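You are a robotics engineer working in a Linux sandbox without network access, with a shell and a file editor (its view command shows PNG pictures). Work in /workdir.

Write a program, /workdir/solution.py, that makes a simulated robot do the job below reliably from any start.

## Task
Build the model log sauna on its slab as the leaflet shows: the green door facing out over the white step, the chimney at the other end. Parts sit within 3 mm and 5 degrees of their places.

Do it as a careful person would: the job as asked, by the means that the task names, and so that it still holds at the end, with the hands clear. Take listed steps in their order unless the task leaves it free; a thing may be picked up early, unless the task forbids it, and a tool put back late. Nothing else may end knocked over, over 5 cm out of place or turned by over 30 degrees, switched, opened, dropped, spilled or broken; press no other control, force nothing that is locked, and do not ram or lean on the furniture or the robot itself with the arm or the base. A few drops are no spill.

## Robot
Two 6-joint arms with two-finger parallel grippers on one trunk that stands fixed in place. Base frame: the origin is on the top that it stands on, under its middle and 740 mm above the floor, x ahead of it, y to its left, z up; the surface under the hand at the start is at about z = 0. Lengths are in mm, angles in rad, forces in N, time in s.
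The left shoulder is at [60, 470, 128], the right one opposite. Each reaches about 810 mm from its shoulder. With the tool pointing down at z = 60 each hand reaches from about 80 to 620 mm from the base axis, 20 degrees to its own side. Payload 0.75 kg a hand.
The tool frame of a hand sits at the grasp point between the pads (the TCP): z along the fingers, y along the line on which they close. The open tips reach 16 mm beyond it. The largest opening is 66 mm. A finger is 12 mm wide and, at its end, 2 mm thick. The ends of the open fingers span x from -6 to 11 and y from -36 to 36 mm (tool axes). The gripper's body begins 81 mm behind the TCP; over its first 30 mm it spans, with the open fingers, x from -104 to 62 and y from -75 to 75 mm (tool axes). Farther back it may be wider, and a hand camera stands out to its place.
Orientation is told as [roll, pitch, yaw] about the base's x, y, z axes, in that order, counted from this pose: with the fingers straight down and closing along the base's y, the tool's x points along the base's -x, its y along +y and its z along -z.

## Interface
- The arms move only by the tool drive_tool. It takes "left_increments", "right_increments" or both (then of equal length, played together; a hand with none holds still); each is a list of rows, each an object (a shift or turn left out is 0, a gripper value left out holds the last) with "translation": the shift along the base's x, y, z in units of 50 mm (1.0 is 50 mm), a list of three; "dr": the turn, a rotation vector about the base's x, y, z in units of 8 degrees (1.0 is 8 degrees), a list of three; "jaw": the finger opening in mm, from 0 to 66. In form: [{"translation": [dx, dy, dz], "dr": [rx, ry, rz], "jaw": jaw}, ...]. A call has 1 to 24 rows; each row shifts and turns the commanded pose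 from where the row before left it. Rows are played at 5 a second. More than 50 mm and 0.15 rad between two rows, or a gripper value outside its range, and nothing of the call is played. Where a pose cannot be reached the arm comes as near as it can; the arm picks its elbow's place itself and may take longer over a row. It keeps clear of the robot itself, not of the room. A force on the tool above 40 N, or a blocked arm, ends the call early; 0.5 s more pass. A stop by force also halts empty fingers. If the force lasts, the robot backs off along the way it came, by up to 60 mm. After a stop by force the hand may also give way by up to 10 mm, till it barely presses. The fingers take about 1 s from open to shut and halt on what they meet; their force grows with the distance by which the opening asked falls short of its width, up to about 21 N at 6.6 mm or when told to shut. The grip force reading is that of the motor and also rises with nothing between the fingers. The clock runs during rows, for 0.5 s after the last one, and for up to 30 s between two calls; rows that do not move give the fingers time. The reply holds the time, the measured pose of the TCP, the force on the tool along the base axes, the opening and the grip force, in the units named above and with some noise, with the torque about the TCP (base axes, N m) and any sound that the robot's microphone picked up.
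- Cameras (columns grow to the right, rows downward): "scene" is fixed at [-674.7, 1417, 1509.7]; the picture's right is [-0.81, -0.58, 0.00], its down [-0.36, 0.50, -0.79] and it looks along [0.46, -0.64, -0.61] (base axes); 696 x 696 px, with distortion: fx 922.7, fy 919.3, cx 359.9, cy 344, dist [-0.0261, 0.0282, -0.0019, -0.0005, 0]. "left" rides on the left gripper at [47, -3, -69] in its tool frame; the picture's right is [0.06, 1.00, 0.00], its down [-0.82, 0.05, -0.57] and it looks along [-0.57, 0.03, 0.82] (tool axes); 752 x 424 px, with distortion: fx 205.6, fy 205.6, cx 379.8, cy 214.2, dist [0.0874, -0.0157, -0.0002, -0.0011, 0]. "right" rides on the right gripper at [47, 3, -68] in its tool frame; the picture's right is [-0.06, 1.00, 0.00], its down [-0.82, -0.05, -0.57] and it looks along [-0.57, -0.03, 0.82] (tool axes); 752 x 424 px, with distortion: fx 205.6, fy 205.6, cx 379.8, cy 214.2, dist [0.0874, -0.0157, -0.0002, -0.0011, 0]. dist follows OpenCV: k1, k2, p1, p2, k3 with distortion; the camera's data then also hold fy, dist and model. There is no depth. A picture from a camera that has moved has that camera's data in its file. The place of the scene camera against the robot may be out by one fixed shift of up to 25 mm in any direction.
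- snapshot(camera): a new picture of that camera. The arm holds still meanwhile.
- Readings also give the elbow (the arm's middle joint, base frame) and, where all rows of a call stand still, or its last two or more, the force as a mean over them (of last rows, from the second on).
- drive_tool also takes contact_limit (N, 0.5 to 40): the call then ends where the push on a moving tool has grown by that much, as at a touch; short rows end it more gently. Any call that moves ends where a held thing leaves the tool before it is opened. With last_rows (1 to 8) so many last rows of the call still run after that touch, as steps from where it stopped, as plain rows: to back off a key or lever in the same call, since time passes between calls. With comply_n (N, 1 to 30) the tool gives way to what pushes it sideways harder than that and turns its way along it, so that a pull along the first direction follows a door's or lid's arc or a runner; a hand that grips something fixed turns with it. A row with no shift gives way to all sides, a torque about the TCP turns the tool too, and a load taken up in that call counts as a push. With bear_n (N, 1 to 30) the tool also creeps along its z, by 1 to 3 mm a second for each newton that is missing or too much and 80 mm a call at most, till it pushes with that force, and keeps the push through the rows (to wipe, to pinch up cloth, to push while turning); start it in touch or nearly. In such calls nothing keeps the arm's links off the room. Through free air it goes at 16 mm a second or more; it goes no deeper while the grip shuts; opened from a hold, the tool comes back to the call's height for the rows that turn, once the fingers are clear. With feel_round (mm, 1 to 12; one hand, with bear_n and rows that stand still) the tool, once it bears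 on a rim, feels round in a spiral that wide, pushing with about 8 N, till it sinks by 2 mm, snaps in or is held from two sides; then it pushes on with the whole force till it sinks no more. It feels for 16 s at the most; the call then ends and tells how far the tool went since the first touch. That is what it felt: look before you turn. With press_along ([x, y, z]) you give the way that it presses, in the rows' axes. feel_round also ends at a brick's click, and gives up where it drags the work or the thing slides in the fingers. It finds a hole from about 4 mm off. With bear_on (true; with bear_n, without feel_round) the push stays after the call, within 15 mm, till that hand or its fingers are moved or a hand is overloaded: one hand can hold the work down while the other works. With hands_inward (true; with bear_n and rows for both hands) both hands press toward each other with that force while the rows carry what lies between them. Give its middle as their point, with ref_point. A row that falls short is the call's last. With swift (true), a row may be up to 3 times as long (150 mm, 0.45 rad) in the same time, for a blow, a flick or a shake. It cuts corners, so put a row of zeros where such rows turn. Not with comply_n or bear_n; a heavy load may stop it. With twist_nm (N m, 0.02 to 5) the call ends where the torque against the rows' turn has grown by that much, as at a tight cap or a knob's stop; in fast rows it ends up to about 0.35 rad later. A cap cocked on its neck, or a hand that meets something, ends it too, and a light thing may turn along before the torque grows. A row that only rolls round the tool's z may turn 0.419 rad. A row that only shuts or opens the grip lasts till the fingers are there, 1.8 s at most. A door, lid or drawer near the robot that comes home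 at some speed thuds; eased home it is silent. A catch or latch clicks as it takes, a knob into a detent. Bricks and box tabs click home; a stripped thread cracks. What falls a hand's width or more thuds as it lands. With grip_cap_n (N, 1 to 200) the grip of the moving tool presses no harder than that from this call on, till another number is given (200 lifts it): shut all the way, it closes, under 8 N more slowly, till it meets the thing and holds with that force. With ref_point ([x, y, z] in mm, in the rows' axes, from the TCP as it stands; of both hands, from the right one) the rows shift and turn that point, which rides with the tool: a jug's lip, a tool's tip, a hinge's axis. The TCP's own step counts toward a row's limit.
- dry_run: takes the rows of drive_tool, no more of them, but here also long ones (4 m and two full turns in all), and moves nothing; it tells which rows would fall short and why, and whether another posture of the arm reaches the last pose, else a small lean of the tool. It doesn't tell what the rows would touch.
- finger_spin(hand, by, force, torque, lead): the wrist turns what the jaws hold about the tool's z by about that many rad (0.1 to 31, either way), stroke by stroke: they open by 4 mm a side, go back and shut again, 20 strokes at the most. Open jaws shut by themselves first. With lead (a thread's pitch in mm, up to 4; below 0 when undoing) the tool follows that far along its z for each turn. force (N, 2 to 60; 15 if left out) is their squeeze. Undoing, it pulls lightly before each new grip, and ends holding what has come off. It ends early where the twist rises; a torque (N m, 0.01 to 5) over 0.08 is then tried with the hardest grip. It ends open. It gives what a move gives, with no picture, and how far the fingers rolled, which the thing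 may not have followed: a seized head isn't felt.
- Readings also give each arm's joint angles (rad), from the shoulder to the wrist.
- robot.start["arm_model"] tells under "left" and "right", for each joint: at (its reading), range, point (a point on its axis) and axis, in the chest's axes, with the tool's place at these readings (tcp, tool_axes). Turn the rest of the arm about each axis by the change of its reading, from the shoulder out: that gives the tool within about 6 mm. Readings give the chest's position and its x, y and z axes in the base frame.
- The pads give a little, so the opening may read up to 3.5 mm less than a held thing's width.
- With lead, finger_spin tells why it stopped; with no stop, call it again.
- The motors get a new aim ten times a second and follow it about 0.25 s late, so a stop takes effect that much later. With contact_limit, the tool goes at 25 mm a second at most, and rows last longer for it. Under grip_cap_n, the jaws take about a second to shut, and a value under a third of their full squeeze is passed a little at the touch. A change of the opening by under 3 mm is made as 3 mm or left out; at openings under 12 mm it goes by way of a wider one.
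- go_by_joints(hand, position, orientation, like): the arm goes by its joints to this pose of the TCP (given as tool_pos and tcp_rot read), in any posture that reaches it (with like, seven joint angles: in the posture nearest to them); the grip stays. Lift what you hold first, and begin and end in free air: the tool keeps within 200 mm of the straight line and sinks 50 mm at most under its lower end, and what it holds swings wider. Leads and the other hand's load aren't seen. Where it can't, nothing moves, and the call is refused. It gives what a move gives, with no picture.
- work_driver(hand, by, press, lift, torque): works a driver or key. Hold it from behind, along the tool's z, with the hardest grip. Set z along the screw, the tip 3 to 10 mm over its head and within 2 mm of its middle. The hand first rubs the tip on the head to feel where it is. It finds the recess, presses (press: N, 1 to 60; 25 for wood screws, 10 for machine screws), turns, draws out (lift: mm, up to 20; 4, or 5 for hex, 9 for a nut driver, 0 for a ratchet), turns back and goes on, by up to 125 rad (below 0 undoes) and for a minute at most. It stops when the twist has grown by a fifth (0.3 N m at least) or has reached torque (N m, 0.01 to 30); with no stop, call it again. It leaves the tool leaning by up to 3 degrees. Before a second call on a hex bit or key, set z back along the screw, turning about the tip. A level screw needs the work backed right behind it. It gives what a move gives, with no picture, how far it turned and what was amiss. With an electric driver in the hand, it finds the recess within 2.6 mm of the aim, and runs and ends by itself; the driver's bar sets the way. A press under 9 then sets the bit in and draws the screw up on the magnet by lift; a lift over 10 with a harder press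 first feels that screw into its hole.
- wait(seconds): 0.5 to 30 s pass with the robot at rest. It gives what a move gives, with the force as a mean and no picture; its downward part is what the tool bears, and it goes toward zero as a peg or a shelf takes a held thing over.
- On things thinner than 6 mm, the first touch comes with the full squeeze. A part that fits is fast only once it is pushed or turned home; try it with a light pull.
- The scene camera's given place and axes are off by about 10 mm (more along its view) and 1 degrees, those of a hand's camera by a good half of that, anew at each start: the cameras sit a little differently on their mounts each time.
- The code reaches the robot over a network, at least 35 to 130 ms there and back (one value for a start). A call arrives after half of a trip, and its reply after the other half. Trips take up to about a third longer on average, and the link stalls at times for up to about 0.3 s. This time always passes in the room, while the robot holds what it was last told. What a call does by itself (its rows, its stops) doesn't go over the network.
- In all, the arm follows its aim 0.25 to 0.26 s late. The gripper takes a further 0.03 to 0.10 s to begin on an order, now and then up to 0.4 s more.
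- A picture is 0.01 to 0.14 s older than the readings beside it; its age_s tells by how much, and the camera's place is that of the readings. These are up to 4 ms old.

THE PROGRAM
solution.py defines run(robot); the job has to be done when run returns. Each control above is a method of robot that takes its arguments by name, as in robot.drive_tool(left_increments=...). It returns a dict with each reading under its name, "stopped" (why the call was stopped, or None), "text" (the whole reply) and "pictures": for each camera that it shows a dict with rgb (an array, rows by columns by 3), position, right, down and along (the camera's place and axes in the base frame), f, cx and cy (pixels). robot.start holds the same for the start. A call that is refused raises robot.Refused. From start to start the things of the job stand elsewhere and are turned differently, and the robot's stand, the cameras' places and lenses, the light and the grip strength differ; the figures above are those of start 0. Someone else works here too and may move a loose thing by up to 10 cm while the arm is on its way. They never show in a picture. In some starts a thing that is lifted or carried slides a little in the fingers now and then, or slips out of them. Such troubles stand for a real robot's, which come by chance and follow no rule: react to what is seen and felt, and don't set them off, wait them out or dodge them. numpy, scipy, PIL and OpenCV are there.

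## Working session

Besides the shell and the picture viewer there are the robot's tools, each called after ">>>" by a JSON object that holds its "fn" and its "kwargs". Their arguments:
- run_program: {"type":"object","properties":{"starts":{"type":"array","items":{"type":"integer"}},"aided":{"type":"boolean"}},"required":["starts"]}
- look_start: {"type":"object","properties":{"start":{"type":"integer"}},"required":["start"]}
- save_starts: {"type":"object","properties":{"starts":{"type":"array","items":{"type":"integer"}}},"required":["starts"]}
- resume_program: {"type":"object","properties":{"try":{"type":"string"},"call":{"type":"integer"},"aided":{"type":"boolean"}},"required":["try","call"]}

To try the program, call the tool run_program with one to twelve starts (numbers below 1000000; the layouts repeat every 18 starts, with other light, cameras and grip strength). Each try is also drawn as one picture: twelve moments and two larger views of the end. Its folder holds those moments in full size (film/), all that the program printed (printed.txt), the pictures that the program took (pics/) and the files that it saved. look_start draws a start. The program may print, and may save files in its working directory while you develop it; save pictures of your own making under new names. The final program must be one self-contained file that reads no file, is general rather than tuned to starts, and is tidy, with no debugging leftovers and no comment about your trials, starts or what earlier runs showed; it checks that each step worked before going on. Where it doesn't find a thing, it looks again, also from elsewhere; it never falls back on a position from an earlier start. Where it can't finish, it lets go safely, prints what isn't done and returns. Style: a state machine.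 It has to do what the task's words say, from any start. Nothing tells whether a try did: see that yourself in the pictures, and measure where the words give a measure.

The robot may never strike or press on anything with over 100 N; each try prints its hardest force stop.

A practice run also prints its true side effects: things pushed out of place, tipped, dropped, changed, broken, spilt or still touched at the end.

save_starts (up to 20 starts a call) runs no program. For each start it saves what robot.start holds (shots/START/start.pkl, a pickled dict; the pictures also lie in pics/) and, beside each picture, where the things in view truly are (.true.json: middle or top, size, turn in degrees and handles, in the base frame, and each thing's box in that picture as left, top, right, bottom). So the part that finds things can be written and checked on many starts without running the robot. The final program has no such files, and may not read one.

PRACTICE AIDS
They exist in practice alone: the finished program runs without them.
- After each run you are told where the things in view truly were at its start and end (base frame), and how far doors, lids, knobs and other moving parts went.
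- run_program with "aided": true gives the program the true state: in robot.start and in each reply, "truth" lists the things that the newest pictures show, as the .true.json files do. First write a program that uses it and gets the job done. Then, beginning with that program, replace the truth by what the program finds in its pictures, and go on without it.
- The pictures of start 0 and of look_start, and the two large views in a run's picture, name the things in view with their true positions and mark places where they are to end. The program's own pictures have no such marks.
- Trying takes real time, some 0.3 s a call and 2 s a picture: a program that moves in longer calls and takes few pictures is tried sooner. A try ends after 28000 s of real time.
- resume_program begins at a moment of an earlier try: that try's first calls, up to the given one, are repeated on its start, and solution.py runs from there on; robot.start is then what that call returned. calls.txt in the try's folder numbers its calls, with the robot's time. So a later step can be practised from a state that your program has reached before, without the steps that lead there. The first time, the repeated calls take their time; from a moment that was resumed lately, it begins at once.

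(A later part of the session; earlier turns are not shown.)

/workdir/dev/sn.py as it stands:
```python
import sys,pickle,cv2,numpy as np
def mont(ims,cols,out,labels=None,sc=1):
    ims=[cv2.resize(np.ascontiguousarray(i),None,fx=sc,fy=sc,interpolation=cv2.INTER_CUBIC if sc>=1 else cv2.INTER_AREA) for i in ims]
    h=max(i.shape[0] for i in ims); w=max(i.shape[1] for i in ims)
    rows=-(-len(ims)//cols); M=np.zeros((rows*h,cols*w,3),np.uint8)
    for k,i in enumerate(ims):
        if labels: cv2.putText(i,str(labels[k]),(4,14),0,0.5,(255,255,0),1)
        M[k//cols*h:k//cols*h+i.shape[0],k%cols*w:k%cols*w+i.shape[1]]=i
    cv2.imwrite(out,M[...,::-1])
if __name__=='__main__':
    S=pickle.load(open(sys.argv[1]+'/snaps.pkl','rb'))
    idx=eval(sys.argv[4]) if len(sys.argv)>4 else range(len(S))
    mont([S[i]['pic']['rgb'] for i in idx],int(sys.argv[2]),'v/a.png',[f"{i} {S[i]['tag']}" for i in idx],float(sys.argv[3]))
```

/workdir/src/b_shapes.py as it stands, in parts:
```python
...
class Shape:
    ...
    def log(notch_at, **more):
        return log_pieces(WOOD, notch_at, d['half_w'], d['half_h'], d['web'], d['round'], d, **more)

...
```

```bash
cd /workdir && sl(){ awk -v a=$2 -v b=$3 '{c=substr($0,2,4)+0} c>=a&&c<=b' runs/$1/log.txt | cut -c1-230; }; sl 016_start181 303 394; cat dev/mo.py
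```

```text
[ 303  510.3]   fit v65 sl:0.92/35 lo2:0.99/42 lo3:0.96/26 lo4:0.70/109 lo5:0.84/11 do6:1.00/11 do7:0.88/69 sh9:0.00/0 sh8:0.75/95 view [ 0.3  0.1  0.4  0.  -0.1 -0.1]
[ 303  510.3]   seated True [ 0.2 -0.8  0.5  0.1  0.5 -0. ]
[ 303  510.3]   fit v65 sl:0.93/40 lo2:0.49/40 lo3:0.96/22 lo4:0.74/106 lo5:0.94/13 do6:1.00/11 do7:0.89/70 sh9:0.00/0 sh8:0.70/95 view [ 0.2  0.2  0.4  0.  -0.  -0.1]
[ 303  510.3] CHOOSE
[ 303  510.3] JOB lo1 left cost 0.6 lean 0 at [0.  0.  0.5] from [307.9 265.2  11.8] to goal [-55.   8.  78.]
[ 303  510.3] APPROACH
[ 305  522.8]   go right [ 230. -470.  250.] [ 0.2  2.4 13.4  1.2 -0.2 -0.2]
[ 307  529.6]   go left [305.  265.   60.3] [-0.9  3.2 18.8  1.   1.1  0.9]
[ 309  530.7]   fit v66 lo1:0.84/113 view [-0. -0. -0.  0.  0.  0.]
[ 309  530.7] GRIP
[ 310  532.7]   glide [-3.1  0.8 -2.1  0.4  0.4 -0.5]
[ 311  533.6]   settle True [-0.6  0.1  1.  -0.1 -0.7 -0.8] slack 274
[ 312  535.0]   jaws 0 19.1
[ 312  535.0] LIFT
[ 313  536.4]   glide [-0.7 -1.  -3.2  0.3 -0.  -0.4]
[ 315  537.5]   fit v67 lo1:0.91/119 view [0. 0. 0. 0. 0. 0.]
[ 315  537.5]   load True in hand [ 0.6 -0.1 -2.   0.1  0.7  0.5] to seat  w 19.1
[ 315  537.5] CARRY
[ 316  541.0] STOPPED stopped in row 8 (left hand): the held thing left the tool; the commanded pose is now the measured one | t: 541.0 left_tool_pos: [301.4, 97.0, 126.3] left_tcp_rot: [0.019, -0.03, 2.924] left_contact_force: [1
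[ 316  541.0] RECOVER
[ 317  542.6]   FORGET lo1 [305.3 101.3 115.2]
[ 318  543.8]   glide [-0.6  0.1 -1.5  0.5  0.3 -0. ]
[ 318  543.8] CHOOSE
[ 318  543.8] SEARCH
[ 320  551.4]   go left [282.8 143.7 248.9] [ 1.  -3.4  7.4  2.8  0.7 -0.6]
[ 323  557.2]   go left [334.2 139.6 248.9] [-0.  -0.  10.9  1.5 -0.5  0.4]
[ 327  566.0]   go left [257.4  98.9 248.9] [ 2.9 -2.4  5.4  2.3  1.9  0.3]
[ 329  567.1]   fit v68 sl:0.75/122 lo2:0.91/23 lo3:0.96/19 lo4:0.92/40 lo5:0.81/13 do6:0.28/9 do7:0.91/46 sh8:0.86/31 sh9:0.80/9 ch14:0.95/36 view [-0.   0.  -0.2  0.  -0.  -0. ]
[ 329  567.1]   fit v69 sl:0.60/89 lo2:0.83/24 lo3:0.94/26 lo4:0.74/37 lo5:0.95/16 do6:0.86/5 do7:0.83/27 sh8:0.75/21 sh9:0.91/8 view [-0.1 -0.  -0.1  0.  -0.  -0. ]
[ 329  567.1]   fit v70 sl:0.97/52 lo2:0.49/23 lo3:0.86/29 lo4:0.94/33 lo5:0.48/18 sh8:0.94/58 sh9:0.95/14 ch14:0.98/26 view [-0.  -0.  -0.1  0.1  0.  -0. ]
[ 329  567.1]   fit v68 sl:0.71/120 lo2:0.48/21 lo3:0.95/19 lo4:0.85/8 lo5:0.93/13 do6:0.61/8 do7:0.87/38 sh8:0.86/28 sh9:0.79/6 lo1:0.24/53 view [ 0.1  0.1 -0.3  0.   0.  -0. ]
[ 329  567.1]   fit v69 sl:0.51/81 lo2:0.83/24 lo3:0.93/26 lo4:0.65/9 lo5:0.93/16 do6:0.87/5 do7:0.84/22 sh8:0.68/14 sh9:0.86/6 lo1:0.14/47 view [-0. -0. -0.  0. -0. -0.]
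[ 329  567.1]   fit v70 sl:0.96/52 lo2:0.00/0 lo3:0.88/32 lo4:0.00/0 lo5:0.48/18 do6:0.00/0 do7:0.90/20 sh8:0.97/55 sh9:0.96/15 lo1:0.86/56 view [ 0.1 -0.  -0.1  0.1  0.1 -0. ]
[ 329  567.1]   fit v68 sl:0.78/122 lo2:0.94/23 lo3:1.00/9 lo4:0.94/40 lo5:0.93/12 do6:0.18/8 do7:0.89/42 sh8:0.83/25 sh9:0.72/8 lo1:0.19/19 view [-0.   0.  -0.2  0.   0.   0. ]
[ 329  567.1]   fit v69 sl:0.59/89 lo2:0.83/24 lo3:0.88/9 lo4:0.76/36 lo5:0.95/16 do6:0.78/4 do7:0.78/21 sh8:0.79/16 sh9:0.87/7 lo1:0.16/35 view [-0.1 -0.1 -0.1  0.  -0.   0. ]
[ 329  567.1]   fit v70 sl:0.84/40 lo2:0.49/23 lo3:0.61/8 lo4:0.94/33 lo5:0.48/17 do6:0.00/0 do7:0.83/22 sh8:0.94/46 sh9:0.83/10 lo1:0.16/41 view [ 0.1 -0.  -0.1  0.1  0.  -0. ]
[ 329  567.1]   fit v68 sl:0.74/120 lo2:0.48/21 lo3:0.88/20 lo4:0.92/8 lo5:0.76/13 do6:0.67/9 do7:0.94/37 sh8:0.89/28 sh9:0.86/7 lo1:0.28/54 view [ 0.1  0.1 -0.3  0.   0.  -0. ]
[ 329  567.1]   fit v69 sl:0.52/82 lo2:0.83/24 lo3:0.93/26 lo4:0.69/9 lo5:0.93/15 do6:0.87/5 do7:0.83/21 sh8:0.72/13 sh9:0.89/6 lo1:0.13/46 view [-0.1 -0.  -0.1  0.  -0.  -0. ]
[ 329  567.1]   fit v70 sl:0.93/53 lo2:0.00/0 lo3:0.88/30 lo4:0.49/23 lo5:0.65/18 do6:0.00/0 do7:0.92/18 sh8:0.97/54 sh9:1.00/15 lo1:0.59/42 view [ 0.   0.1 -0.1  0.1  0.1 -0. ]
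[ 329  567.1]   fit v68 sl:0.76/122 lo2:0.94/23 lo3:1.00/10 lo4:0.94/40 lo5:0.95/12 do6:0.18/8 do7:0.88/41 sh8:0.83/25 sh9:0.75/8 lo1:0.17/29 view [-0.   0.  -0.2  0.   0.  -0. ]
[ 329  567.1]   fit v69 sl:0.59/90 lo2:0.86/26 lo3:0.90/11 lo4:0.75/37 lo5:0.94/15 do6:0.83/4 do7:0.83/22 sh8:0.73/15 sh9:0.84/7 lo1:0.10/36 view [-0.1 -0.1 -0.   0.  -0.   0. ]
[ 329  567.1]   fit v70 sl:0.82/39 lo2:0.49/23 lo3:0.73/9 lo4:0.96/32 lo5:0.49/17 do6:0.00/0 do7:0.86/24 sh8:0.95/43 sh9:0.94/9 lo1:0.06/45 view [ 0.1 -0.  -0.2  0.1  0.  -0. ]
[ 329  567.1]   seated True [ 0.6  0.7 -1.   0.1 -0.6  0.1]
[ 329  567.1]   fit v68 sl:0.72/119 lo2:0.48/21 lo3:0.89/20 lo4:0.93/10 lo5:0.92/13 do6:0.68/9 do7:0.88/39 sh8:0.91/27 sh9:0.86/7 lo1:0.15/53 view [ 0.   0.  -0.2  0.   0.  -0. ]
[ 329  567.1]   fit v69 sl:0.52/81 lo2:0.84/25 lo3:0.93/28 lo4:0.71/7 lo5:0.81/17 do6:1.00/6 do7:0.83/20 sh8:0.78/15 sh9:0.66/6 lo1:0.10/42 view [-0. -0. -0.  0. -0. -0.]
[ 329  567.1]   fit v70 sl:0.94/52 lo2:0.00/0 lo3:0.88/31 lo4:0.00/0 lo5:0.53/17 do6:0.00/0 do7:0.82/19 sh8:0.95/54 sh9:0.94/14 lo1:0.86/55 view [ 0.1 -0.  -0.1  0.1  0.1 -0. ]
[ 329  567.1]   fit v68 sl:0.71/120 lo1:0.14/52 lo2:0.98/25 lo3:0.83/20 lo4:0.87/10 lo5:0.72/13 do6:0.51/8 do7:0.95/38 sh8:0.85/26 sh9:0.86/10 view [ 0.   0.  -0.2  0.   0.  -0. ]
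[ 329  567.1]   fit v69 sl:0.53/80 lo1:0.11/44 lo2:0.99/21 lo3:0.95/28 lo4:0.64/10 lo5:0.89/15 do6:1.00/5 do7:0.85/23 sh8:0.76/16 sh9:0.59/8 view [-0. -0. -0.  0. -0. -0.]
[ 329  567.1]   fit v70 sl:0.96/53 lo1:0.94/57 lo2:0.00/0 lo3:0.88/30 lo4:0.00/0 lo5:0.85/18 do6:0.00/0 do7:0.91/19 sh8:0.97/53 sh9:0.92/10 view [ 0.  -0.1 -0.1  0.1  0.  -0. ]
[ 329  567.1]     sl (array([264.1,  -1. ,   0.3]), array([   0. ,   -0.1, -108.6]))
[ 329  567.1]     le (array([563. ,  97.2,   0. ]), array([-0. , -0.2,  0.3]))
[ 329  567.1]     lo0 (array([ 301. , -274.7,   11.7]), array([-0. ,  0.1,  6.1]))
[ 329  567.1]     ga10 (array([ 478.8, -471.4,   -0.1]), array([-0. , -0.1, -9.6]))
[ 329  567.1]     ga11 (array([550.7, 442.5,  -0.8]), array([-0. ,  0.1, 62.1]))
[ 329  567.1]     be12 (array([524.2, 171. ,   8.3]), array([-0. ,  0. , 86.8]))
[ 329  567.1]     ro13 (array([ 618.8, -276.1,   -0. ]), array([ 0. , -0.1, -8.2]))
[ 329  567.1]     ch14 (array([462.7, 156.4,  -0. ]), array([  0.1,  -0. , -31. ]))
[ 329  567.1]     [ 0.5  0.2 -0.4 -2.7  1.5  0.6] [-1.2 -1.2  0.4]
[ 329  567.1]     [ 0.2 -0.1 -0.1  0.4 -0.4  0.8] [-1.5 -0.5  0.3]
[ 329  567.1] CHOOSE
[ 329  567.1] JOB lo0 right cost 0.8 lean 0 at [0.  0.  0.5] from [ 301.  -274.7   11.7] to goal [55.  8. 78.]
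[ 329  567.1] APPROACH
[ 330  584.1]   go left [230. 470. 250.] [ 2.  -1.5 16.3  1.   1.5  0.3]
[ 331  588.0]   go right [ 304.  -274.3   60.2] [-0.4  0.7 13.1  1.1 -0.4 -0.1]
[ 333  589.1]   fit v71 lo0:0.76/116 view [ 0. -0. -0.  0.  0. -0.]
[ 333  589.1] GRIP
[ 334  591.1]   glide [-2.3 -1.  -0.6 -0.   0.3 -0. ]
[ 335  591.9]   settle True [-1.2 -0.8 -1.2 -0.1  0.   0.1] slack 277
[ 336  593.4]   jaws 0 19.1
[ 336  593.4] LIFT
[ 337  594.8]   glide [ 0.6  1.3 -0.4 -0.1  0.   0.1]
[ 339  595.9]   fit v72 lo0:0.92/113 view [0. 0. 0. 0. 0. 0.]
[ 339  595.9]   load True in hand [ 0.6  0.1  2.  -0.  -0.4 -0. ] to seat  w 19.1
[ 339  595.9] CARRY
[ 340  599.7]   go right [256.1 -56.3 124.9] [-1.6 -2.6  6.4 -0.3 -0.3  0.1]
[ 340  599.7] ALIGN
[ 342  600.8]   fit v73 sl:0.30/21 lo1:0.15/12 lo2:0.73/38 lo3:0.00/0 lo4:0.37/12 lo5:0.00/0 do6:1.00/10 do7:1.00/13 sh8:1.00/5 sh9:0.00/0 lo0:0.91/104 view [-0.1  0.  -0.2 -0.  -0.  -0. ]
[ 342  600.8]   load True in hand [ 0.6  0.   2.1  0.  -0.6 -0. ] to seat [-0.5 -2.9 46.9 -0.1 -0.2  0.2] w 19.1
[ 343  602.9]   glide [ 1.9  1.1  0.2  0.1  0.1 -0.5]
[ 345  604.6]   settle True [-0.1 -0.1 -1.3 -0.5  0.7  0. ] slack 120
[ 347  605.7]   fit v74 sl:0.71/36 lo1:0.00/31 lo2:0.31/40 lo3:0.00/0 lo4:0.50/12 lo5:0.00/0 do6:0.90/12 sh8:0.50/7 sh9:0.00/0 lo0:0.86/95 view [-0.1 -0.1  0.2  0.  -0.1 -0. ]
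[ 347  605.7]   load True in hand [ 0.6  0.   2.3  0.1 -0.7 -0. ] to seat [-0.   0.1  7.6 -0.2  0.5 -0. ] w 19.1
[ 347  605.7] SEAT
[ 348  607.6]   lower 7.6 [ 0.1 -0.5  0.5 -1.   0.5  0.1]
[ 348  607.6] RELEASE
[ 349  608.8]   jaws 38 38.2
[ 350  610.2]   glide [-2.9  0.7 -0.4 -0.3  0.5  0.6]
[ 350  610.2] VERIFY
[ 352  611.3]   fit v75 sl:0.81/42 lo1:0.02/55 lo2:0.56/36 lo3:0.00/0 lo4:0.82/14 lo5:0.00/0 do6:0.97/15 do7:0.78/25 sh8:1.00/11 sh9:1.00/5 lo0:0.82/99 view [-0.5  0.1  0.1  0.1 -0.   0. ]
[ 352  611.3]   seated True [ 0.3 -0.3  0.3 -0.   0.7  0.1]
[ 352  611.3]   fit v75 sl:0.81/43 lo1:0.03/55 lo2:0.61/36 lo3:0.00/0 lo4:0.78/13 lo5:0.00/0 do6:0.97/16 do7:0.84/23 sh8:0.95/11 sh9:0.92/7 lo0:0.81/100 view [-0.4  0.1  0.   0.1 -0.1  0. ]
[ 352  611.3] CHOOSE
[ 352  611.3] JOB ga11 left cost 0.9 lean 0 at [ 0.  0. 33.] from [550.8 442.4  -0.8] to goal [ -0.  -62.   78.3]
[ 352  611.3] APPROACH
[ 353  620.8]   go right [ 230. -470.  250.] [-0.8  4.6 13.   1.  -0.2 -0.1]
[ 354  625.4]   go left [552.2 445.1  80.2] [-4.8  1.   9.6 -0.3  2.6 -0.2]
[ 356  626.5]   fit v76 ga11:0.71/109 view [-0.  -0.   0.1  0.  -0.  -0. ]
[ 356  626.5] GRIP
[ 357  628.5]   glide [-0.4  1.6 -0.2 -0.3  0.   0.4]
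[ 358  629.3]   settle True [-0.5 -0.9 -1.3 -0.2  0.1 -0.1] slack 100
[ 359  631.0]   jaws 0 19.4
[ 359  631.0] LIFT
[ 360  632.4]   glide [-0.4  0.3 -3.3  0.1  0.7  0.5]
[ 362  633.5]   fit v77 ga11:0.91/93 view [0. 0. 0. 0. 0. 0.]
[ 362  633.5]   load True in hand [ 1.8  0.   0.1 -0.   0.2  0.1] to seat  w 19.4
[ 362  633.5] CARRY
[ 363  639.6]   go left [205.5  20.  159.4] [-0.5 -0.1  0.1  1.   1.8 -0.1]
[ 363  639.6] ALIGN
[ 365  640.8]   fit v78 sl:0.69/40 lo0:0.94/43 lo1:0.00/0 lo2:0.74/17 lo3:1.00/17 lo4:0.25/1 lo5:0.48/34 do6:0.00/0 do7:0.00/0 sh8:0.84/48 sh9:0.55/11 ga11:0.80/85 view [ 0.3 -0.1 -0.2  0.   0.1 -0. ]
[ 365  640.8]   load True in hand [ 1.9  0.1 -3.4  0.3 -0.2  0.1] to seat [-0.5  2.  36.9  2.3  0.1 -0.1] w 19.4
[ 366  643.2]   glide [0.9 1.1 1.7 0.7 0.4 0.2]
[ 367  644.1]   settle True [0.5 0.2 0.1 0.3 0.3 0.2] slack 94
[ 369  645.2]   fit v79 sl:0.70/58 lo0:0.65/33 lo1:0.01/1 lo2:0.39/3 lo3:0.73/19 lo4:0.00/0 lo5:0.29/40 do6:0.00/0 do7:0.00/0 sh8:0.92/53 sh9:0.83/12 ga11:0.94/78 view [-0.  -0.1 -0.3 -0.  -0.1  0. ]
[ 369  645.2]   load True in hand [ 2.1  0.1 -4.4  0.3 -1.5  0.1] to seat [-0.9 -0.6  8.   0.1  1.5  0.2] w 19.4
[ 369  645.2] SEAT
[ 370  647.6]   lower 8.0 [-1.7 -1.1  3.8  0.2  1.3  0. ]
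[ 371  648.4]   lower 3 [-2.  -1.3  3.7  0.2  1.3  0. ]
[ 371  648.4] RELEASE
[ 372  649.8]   jaws 38 38.5
[ 373  651.2]   glide [-0.2 -0.1 -2.2  0.4  0.1  0. ]
[ 373  651.2] VERIFY
[ 375  652.4]   fit v80 sl:0.77/65 lo0:0.92/51 lo1:0.28/21 lo2:0.64/17 lo3:1.00/19 lo4:0.75/7 lo5:0.25/35 do6:0.00/0 do7:0.00/0 sh8:0.99/53 sh9:0.92/10 ga11:0.98/83 view [ 0.1 -0.1 -0.1 -0.   0.1  0. ]
[ 375  652.4]   seated True [-1.   0.6  0.7  0.3  0.6  0.3]
[ 375  652.4]   fit v80 sl:0.77/64 lo0:0.92/51 lo1:0.27/20 lo2:0.64/16 lo3:1.00/18 lo4:0.84/11 lo5:0.25/36 do6:0.00/0 do7:0.00/0 sh8:0.99/52 sh9:1.00/12 ga11:0.95/83 view [ 0.1 -0.1 -0.1 -0.   0.1  0. ]
[ 375  652.4] CHOOSE
[ 375  652.4] JOB ga10 right cost 1.0 lean -7 at [ 0.  0. 33.] from [ 478.8 -471.4   -0.1] to goal [ 0.  78.  78.3]
[ 375  652.4] APPROACH
[ 377  662.6]   go left [230. 470. 250.] [ 1.4 -3.1 15.4  0.9  1.5  0.1]
[ 378  666.7]   go right [ 480.6 -471.7   81.2] [-6.8  2.6  8.1  0.9  0.5  0.4]
[ 380  667.8]   fit v81 ga10:0.42/102 view [-0.  -0.   0.1 -0.  -0.   0. ]
[ 380  667.8]   FORGET ga10 [ 478.8 -471.4   -0.1]
[ 380  667.8] SEARCH
[ 381  671.0]   go right [ 439.6 -475.4  187.7] [-3.   3.2  1.2  1.3  1.6 -0.1]
[ 384  677.1]   go right [ 458.5 -437.6  187.7] [-3.3  1.7  8.7 -0.1 -0.1  0.3]
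[ 388  686.1]   go right [ 465.9 -508.6  187.7] [-3.1  4.2  8.1  0.9  1.9  0.1]
[ 390  687.2]   fit v82 ga10:0.83/56 view [-0. -0. -0.  0. -0.  0.]
[ 390  687.2]   fit v83 ga10:0.88/82 view [-0.1 -0.  -0.   0.  -0.  -0. ]
[ 390  687.2]   fit v84 ga10:0.92/84 view [-0.1  0.1 -0.  -0.  -0.  -0. ]
[ 390  687.2]   fit v82 ga10:0.00/0 view [0. 0. 0. 0. 0. 0.]
[ 390  687.2]   fit v83 ga10:0.00/0 view [0. 0. 0. 0. 0. 0.]
[ 390  687.2]   fit v84 ga10:0.00/0 view [0. 0. 0. 0. 0. 0.]
[ 390  687.2]   fit v82 ga10:0.00/0 view [0. 0. 0. 0. 0. 0.]
[ 390  687.2]   fit v83 ga10:0.00/0 view [0. 0. 0. 0. 0. 0.]
[ 390  687.2]   fit v84 ga10:0.00/0 view [0. 0. 0. 0. 0. 0.]
[ 390  687.2]     sl (array([264.2,  -1.1,   0.3]), array([   0. ,   -0.1, -108.6]))
[ 390  687.2]     le (array([563. ,  97.2,   0. ]), array([-0. , -0.2,  0.3]))
[ 390  687.2]     ga10 (array([ 478.4, -471.2,   -0.1]), array([-0. , -0.1, -9.7]))
[ 390  687.2]     be12 (array([524.2, 170.9,   8.4]), array([-0. ,  0. , 86.8]))
[ 390  687.2]     ro13 (array([ 618.9, -276.2,   -0. ]), array([ 0. , -0.1, -8.2]))
[ 390  687.2]     ch14 (array([462.8, 156.4,   0. ]), array([  0.1,  -0. , -31. ]))
[ 390  687.2]     [ 0.5  0.2 -0.4 -2.7  1.5  0.6] [-1.3 -1.3  0.4]
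[ 390  687.2]     [ 0.2 -0.1 -0.1  0.4 -0.4  0.8] [-1.4 -0.4  0.3]
[ 390  687.2] CHOOSE
[ 390  687.2] JOB ga10 right cost 1.0 lean -7 at [ 0.  0. 33.] from [ 478.4 -471.2   -0.1] to goal [ 0.  78.  78.3]
[ 390  687.2] APPROACH
[ 391  694.4]   go right [ 480.2 -471.5   81.2] [-2.1  1.3 11.5  1.  -0.4  0. ]
[ 393  695.5]   fit v85 ga10:0.41/98 view [-0. -0.  0.  0. -0.  0.]
[ 393  695.5]   FORGET ga10 [ 478.4 -471.2   -0.1]
[ 393  695.5] SEARCH
[ 394  698.8]   go right [ 439.2 -475.3  187.7] [-3.5  3.7 -0.2  1.2  1.8 -0.2]
import sys,cv2,glob,numpy as np
sys.path.insert(0,'/workdir/dev')
from sn import mont
run=glob.glob(f'/workdir/runs/{sys.argv[1]}*')[0]; names=sys.argv[2].split(','); cols=int(sys.argv[3]) if len(sys.argv)>3 else 2; sc=float(sys.argv[4]) if len(sys.argv)>4 else 1
crop=eval(sys.argv[5]) if len(sys.argv)>5 else (0,0,752,424); ims=[]
for n in names:
    im=cv2.imread(f"{run}/{n[0]}{int(n[1:]):03d}.{'jpg' if n[0]=='o' else 'png'}")[...,::-1]; k=2 if n[0]=='o' else 1
    if k==1: im=(255*(im/255.)**.8).astype(np.uint8)
    im=im[crop[1]*k:crop[3]*k,crop[0]*k:crop[2]*k]; ims.append(cv2.resize(im,None,fx=sc/k,fy=sc/k,interpolation=cv2.INTER_AREA if sc/k<1 else cv2.INTER_CUBIC))
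mont(ims,cols,'/workdir/v/a.png',names)
```

View /workdir/runs/016_start181/film.png

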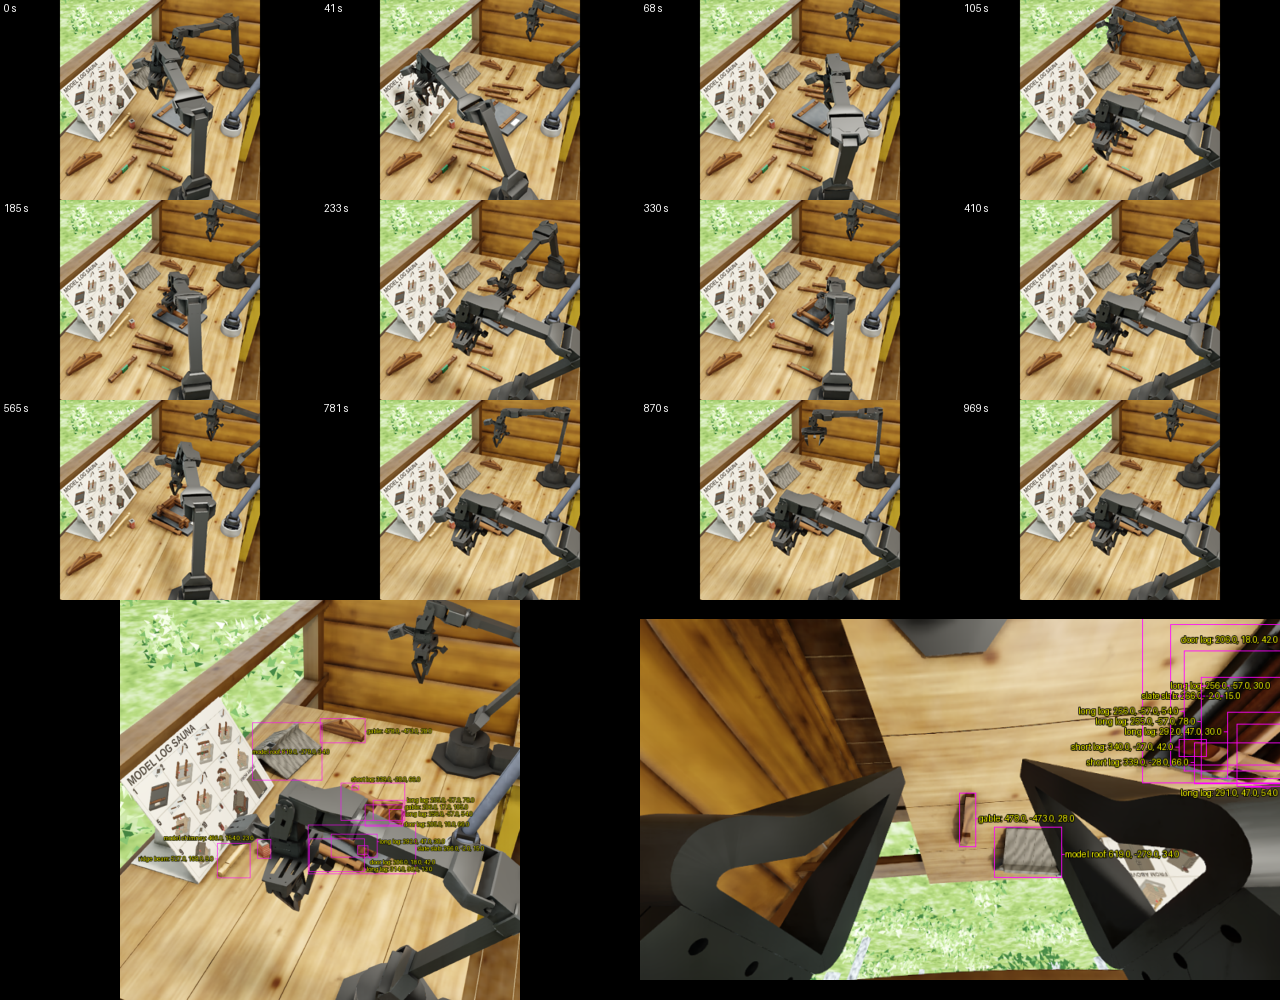

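```bash
cd /workdir && cat > dev/sl <<'E'
#!/bin/sh
awk -v a=$2 -v b=$3 '{c=substr($0,2,4)+0} c>=a&&c<=b' /workdir/runs/$1*/log.txt | cut -c1-${4:-200}
E
chmod +x dev/sl; dev/sl 016_start192 258 264 | head -12; dev/sl 016_start193 277 283 | head; python dev/mo.py 016_start181 o81,v68,v69,v70 2 1; cp v/a.png v/b.png; python dev/mo.py 016_start192 o60,o64 2 1;  cp v/a.png v/c.png; python dev/mo.py 016_start193 o63,o67 2 1; python - <<'E'
import cv2,numpy as np
cv2.imwrite('/workdir/v/a.png',np.vstack([cv2.imread('/workdir/v/c.png'),cv2.imread('/workdir/v/a.png')]))
E
```

```text
[ 258  453.5]   fit v59 sl:0.85/70 lo2:0.76/79 lo4:0.00/0 lo5:0.81/41 do6:0.77/25 sh8:0.85/34 lo3:0.97/114 view [ 0.   0.1  0.1 -0.1 -0.1 -0. ]
[ 258  453.5]   seated True [ 0.4 -0.4  1.   0.1 -0.7 -0.2]
[ 258  453.5]   fit v59 sl:0.85/71 lo2:0.75/78 lo4:0.00/0 lo5:0.73/41 do6:0.73/23 sh8:0.83/36 lo3:0.96/115 view [-0.1  0.1  0.1 -0.1 -0.1 -0.1]
[ 258  453.5] CHOOSE
[ 258  453.5] JOB sh9 right cost 1.6 lean 7 at [0.  0.  0.5] from [ 222.9 -532.6   10.7] to goal [ 0. 78. 66.]
[ 258  453.5] APPROACH
[ 260  467.5]   go left [230. 470. 250.] [-1.1 -1.9 17.3 -1.4 -0.1 -0.4]
[ 261  472.9]   go right [ 223.  -536.7   58.8] [-1.7 -1.1 17.5 -0.7 -0.8  0.4]
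[ 263  474.0]   fit v60 sh9:0.42/128 ga11:0.88/109 view [-0.   0.   0.1  0.  -0.   0. ]
[ 263  474.0]   fit v60 ga11:0.86/111 view [ 0. -0. -0.  0.  0. -0.]
[ 263  474.0]   FORGET sh9 [ 223.  -532.6   10.7]
[ 263  474.0] SEARCH
[ 277  462.0]   fit v62 sl:0.90/132 lo2:0.83/27 lo3:0.85/43 lo4:0.85/130 lo5:0.99/10 do6:0.00/0 sh9:0.75/16 do7:0.83/116 view [-0.1 -0.3 -0.3  0.   0.2 -0.1]
[ 277  462.0]   seated True [ 0.4  0.3  0.1  0.1 -0.4 -0. ]
[ 277  462.0]   fit v62 sl:0.90/134 lo2:0.83/27 lo3:0.86/44 lo4:0.84/132 lo5:0.98/10 do6:0.00/0 sh9:0.83/17 do7:0.81/114 view [-0.1 -0.2 -0.3  0.   0.1 -0.1]
[ 277  462.0] CHOOSE
[ 277  462.0] JOB ga11 right cost 2.1 lean 0 at [ 0.  0. 33.] from [ 440.5 -435.7    0.3] to table [ 260. -440.    0.]
[ 277  462.0] APPROACH
[ 279  479.4]   go left [230. 470. 250.] [ 1.6 -0.6 21.7 -1.2 -0.3  0.1]
[ 280  484.1]   go right [ 440.6 -438.6   81.3] [-6.2 -1.3 12.5 -0.6  0.5 -0. ]
[ 282  485.2]   fit v63 sh8:0.69/89 ga11:0.29/105 view [-0. -0. -0. -0.  0. -0.]
[ 282  485.2]   fit v63 sh8:0.71/90 view [-0. -0. -0. -0.  0. -0.]
```

View /workdir/v/b.png

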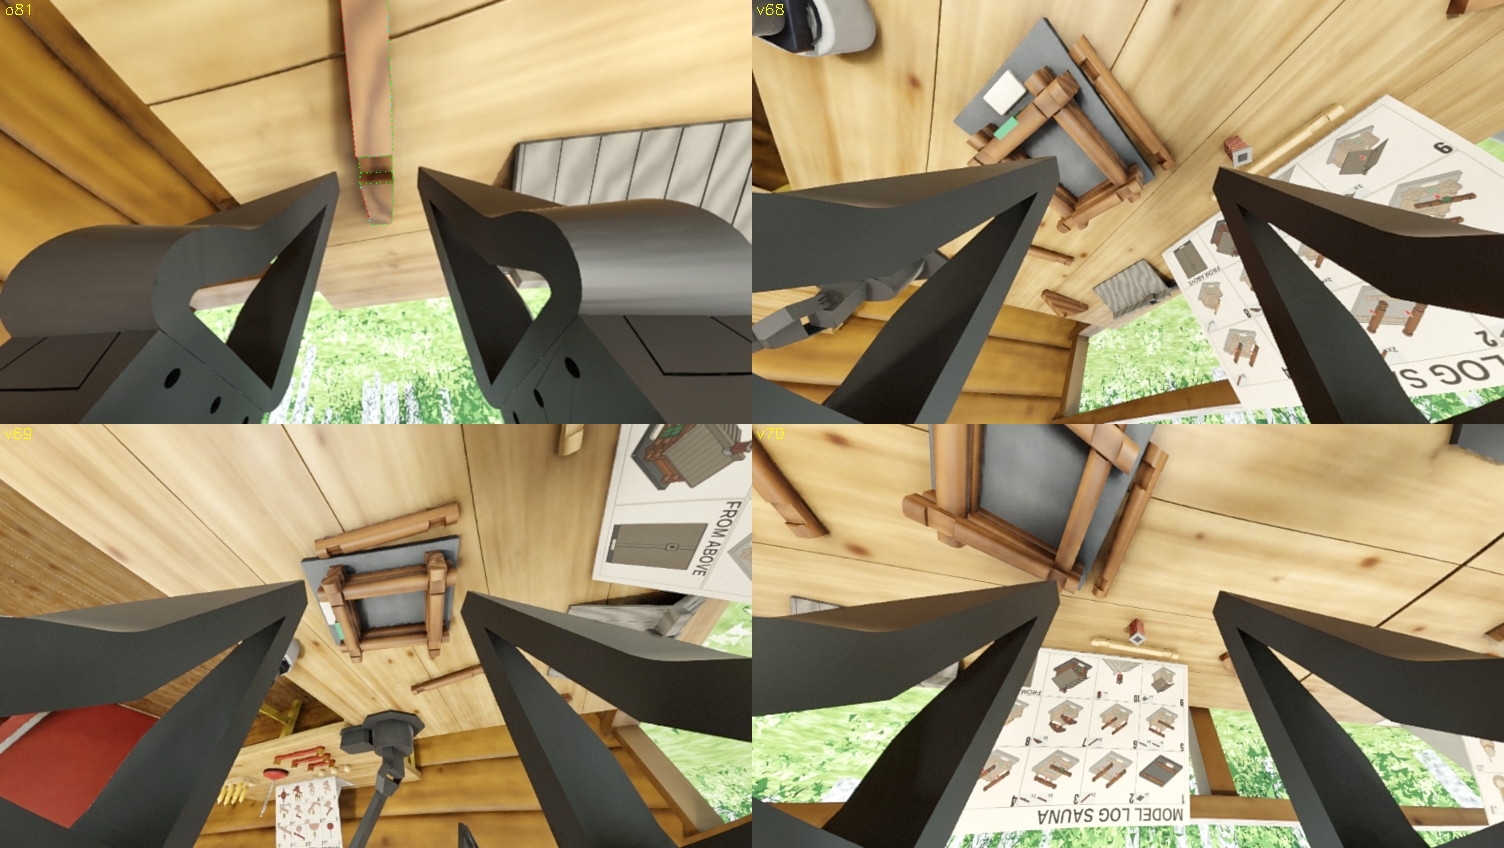

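View /workdir/v/a.png

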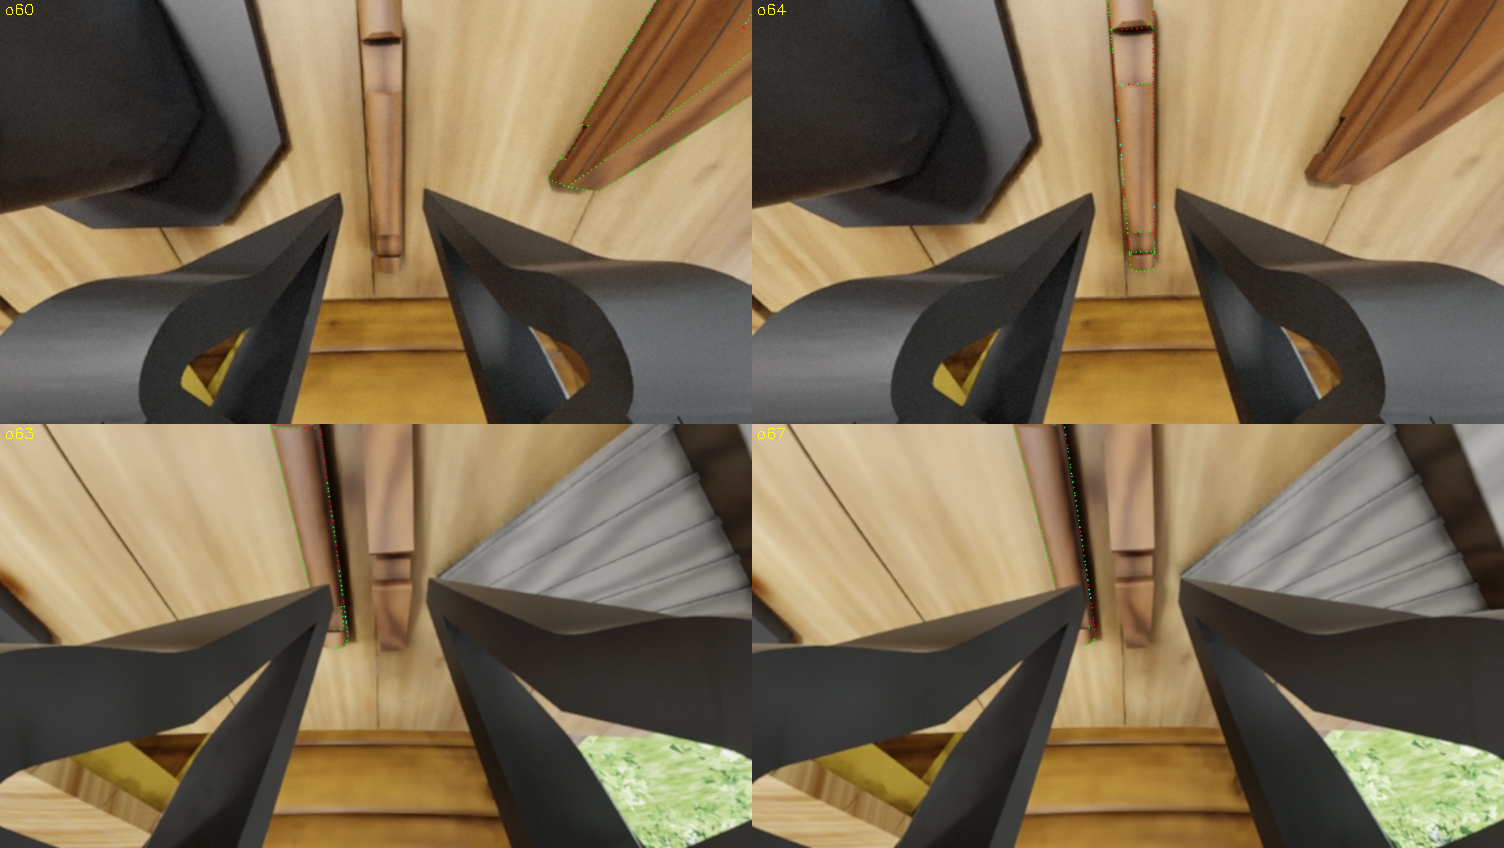

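```bash
cd /workdir && dev/sl 016_start192 353 362 420; dev/sl 016_start184 267 294 300 | grep -v "fit v" | head -40
```

```text
[ 353  664.4]   fit v84 sl:0.85/119 lo2:0.93/44 lo3:0.91/134 lo4:0.47/38 lo5:0.92/21 do6:0.82/79 sh8:0.00/0 sh9:0.93/105 view [ 0.2 -0.1  0.2  0.   0.1  0. ]
[ 353  664.4]   seated True [ 0.3 -0.2  0.5 -0.1  0.6  0.2]
[ 353  664.4]   fit v84 sl:0.84/119 lo2:0.93/43 lo3:0.90/137 lo4:0.92/39 lo5:0.90/21 do6:0.77/80 sh8:0.00/0 sh9:0.94/105 view [ 0.2 -0.1  0.2  0.   0.1  0. ]
[ 353  664.4] CHOOSE
[ 353  664.4] JOB do7 left cost 2.5 lean -15 at [-31.    0.    0.5] from [114.1 331.6  12.1] to goal [  0. -62.  66.]
[ 353  664.4] APPROACH
[ 355  674.4]   go right [ 230. -470.  250.] [-0.2  0.7 16.9  1.1 -0.1 -0.3]
[ 357  681.9]   go left [142.7 341.2  61.1] [ 0.9  0.5 18.5  1.3  0.9  0.4]
[ 359  683.0]   fit v85 do7:0.78/129 view [-0.  0.  0. -0. -0.  0.]
[ 359  683.0] GRIP
[ 360  684.5] NOTE left hand out of reach, approached as far as the arm can: row 3 (row 3: the arm would meet the robot's body; short by 5.0 mm and 0.0 rad)
[ 360  684.5]   glide [-1.9  1.5 29.9  1.   0.9  0. ]
[ 360  684.5] RECOVER
[ 362  687.3]   glide [-2.3  2.9 -1.6  0.2 -0.2  0.2]
[ 362  687.3] CHOOSE
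[ 362  687.3] JOB do7 left cost 2.5 lean -15 at [-31.    0.    0.5] from [114.  332.2  12.5] to goal [  0. -62.  66.]
[ 362  687.3] APPROACH
[ 267  479.0]   seated True [ 0.4 -0.3  0.9  0.2 -0.6 -0.1]
[ 267  479.0] CHOOSE
[ 267  479.0] JOB sh8 right cost 1.9 lean 22 at [0.  0.  0.5] from [ 173.3 -335.3   13.1] to goal [ 0. 78. 66.]
[ 267  479.0] APPROACH
[ 269  489.2]   go left [230. 470. 250.] [ 0.8 -1.5 16.  -1.2 -0.3  0.3]
[ 270  492.8]   go right [ 176.9 -339.7   59.8] [ 0.3 -1.8 18.3 -0.2 -1.7 -0.4]
[ 272  493.8] GRIP
[ 273  495.9] NOTE right hand out of reach, approached as far as the arm can: row 5 (row 5: the arm would meet the robot's body; short by 8.0 mm and 0.0 rad)
[ 273  495.9]   glide [-2.  -2.4  6.1 -0.6  0.1 -0.6]
[ 274  496.6] NOTE right hand out of reach, approached as far as the arm can: row 1 (row 1: the arm would meet the robot's body; short by 7.0 mm and 0.017 rad)
[ 275  497.4] NOTE right hand out of reach, approached as far as the arm can: row 1 (row 1: the arm would meet the robot's body; short by 7.0 mm and 0.017 rad)
[ 276  498.2] NOTE right hand out of reach, approached as far as the arm can: row 1 (row 1: the arm would meet the robot's body; short by 8.0 mm and 0.017 rad)
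[ 277  499.0] NOTE right hand out of reach, approached as far as the arm can: row 1 (row 1: the arm would meet the robot's body; short by 8.0 mm and 0.017 rad)
[ 277  499.0]   settle False [-2.7 -2.6  4.9 -0.6  0.2 -0.6] slack 408
[ 278  500.4]   jaws 0 19.0
[ 278  500.4] LIFT
[ 279  501.8]   glide [-5.3 -3.2 -3.  -0.4  0.3  0.5]
[ 281  502.8]   load True in hand [ 1.7  0.1 -3.4 -0.  -0.2  0.1] to seat  w 19.0
[ 281  502.8] CARRY
[ 282  507.9]   go right [420.7 -20.7 116.7] [ -2.5  -3.7 -13.6  -0.7   0.7   0.2]
[ 282  507.9] ALIGN
[ 284  508.9]   load True in hand [ 1.9  0.1 -3.4  0.1 -0.3  0.1] to seat [ 3.8 -2.7 26.4 -0.7 -0.5  0.2] w 19.0
[ 285  511.1]   glide [ 2.2  1.7 -0.3 -0.3  0.1  0.1]
[ 286  511.9]   settle True [ 0.1  0.6 -0.7 -0.6  0.7  0.2] slack 64
[ 288  513.0]   load True in hand [ 1.9  0.1 -3.2  0.1 -0.5  0.2] to seat [-0.5  0.3  8.5 -0.4 -0.1  0.2] w 19.0
[ 288  513.0] SEAT
[ 289  515.4]   lower 8.5 [ 0.7 -0.6  1.9 -0.8 -0.8  0.1]
[ 290  516.1]   lower 1.9 [ 0.2 -0.1  1.3 -0.8 -0.8  0.1]
[ 290  516.1] RELEASE
[ 291  517.7]   jaws 38 37.9
[ 292  519.1]   glide [-1.6 -2.4 -3.6 -0.6  0.3 -0.2]
[ 292  519.1] VERIFY
[ 294  520.2]   seated True [ 0.1 -0.1  0.5 -0.   0.1  0.3]
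[ 294  520.2] CHOOSE
[ 294  520.2] JOB lo5 right cost 0.7 lean 0 at [0.  0.  0.5] from [ 211.3 -201.9   12.2] to goal [55.  8. 78.]
[ 294  520.2] APPROACH
```

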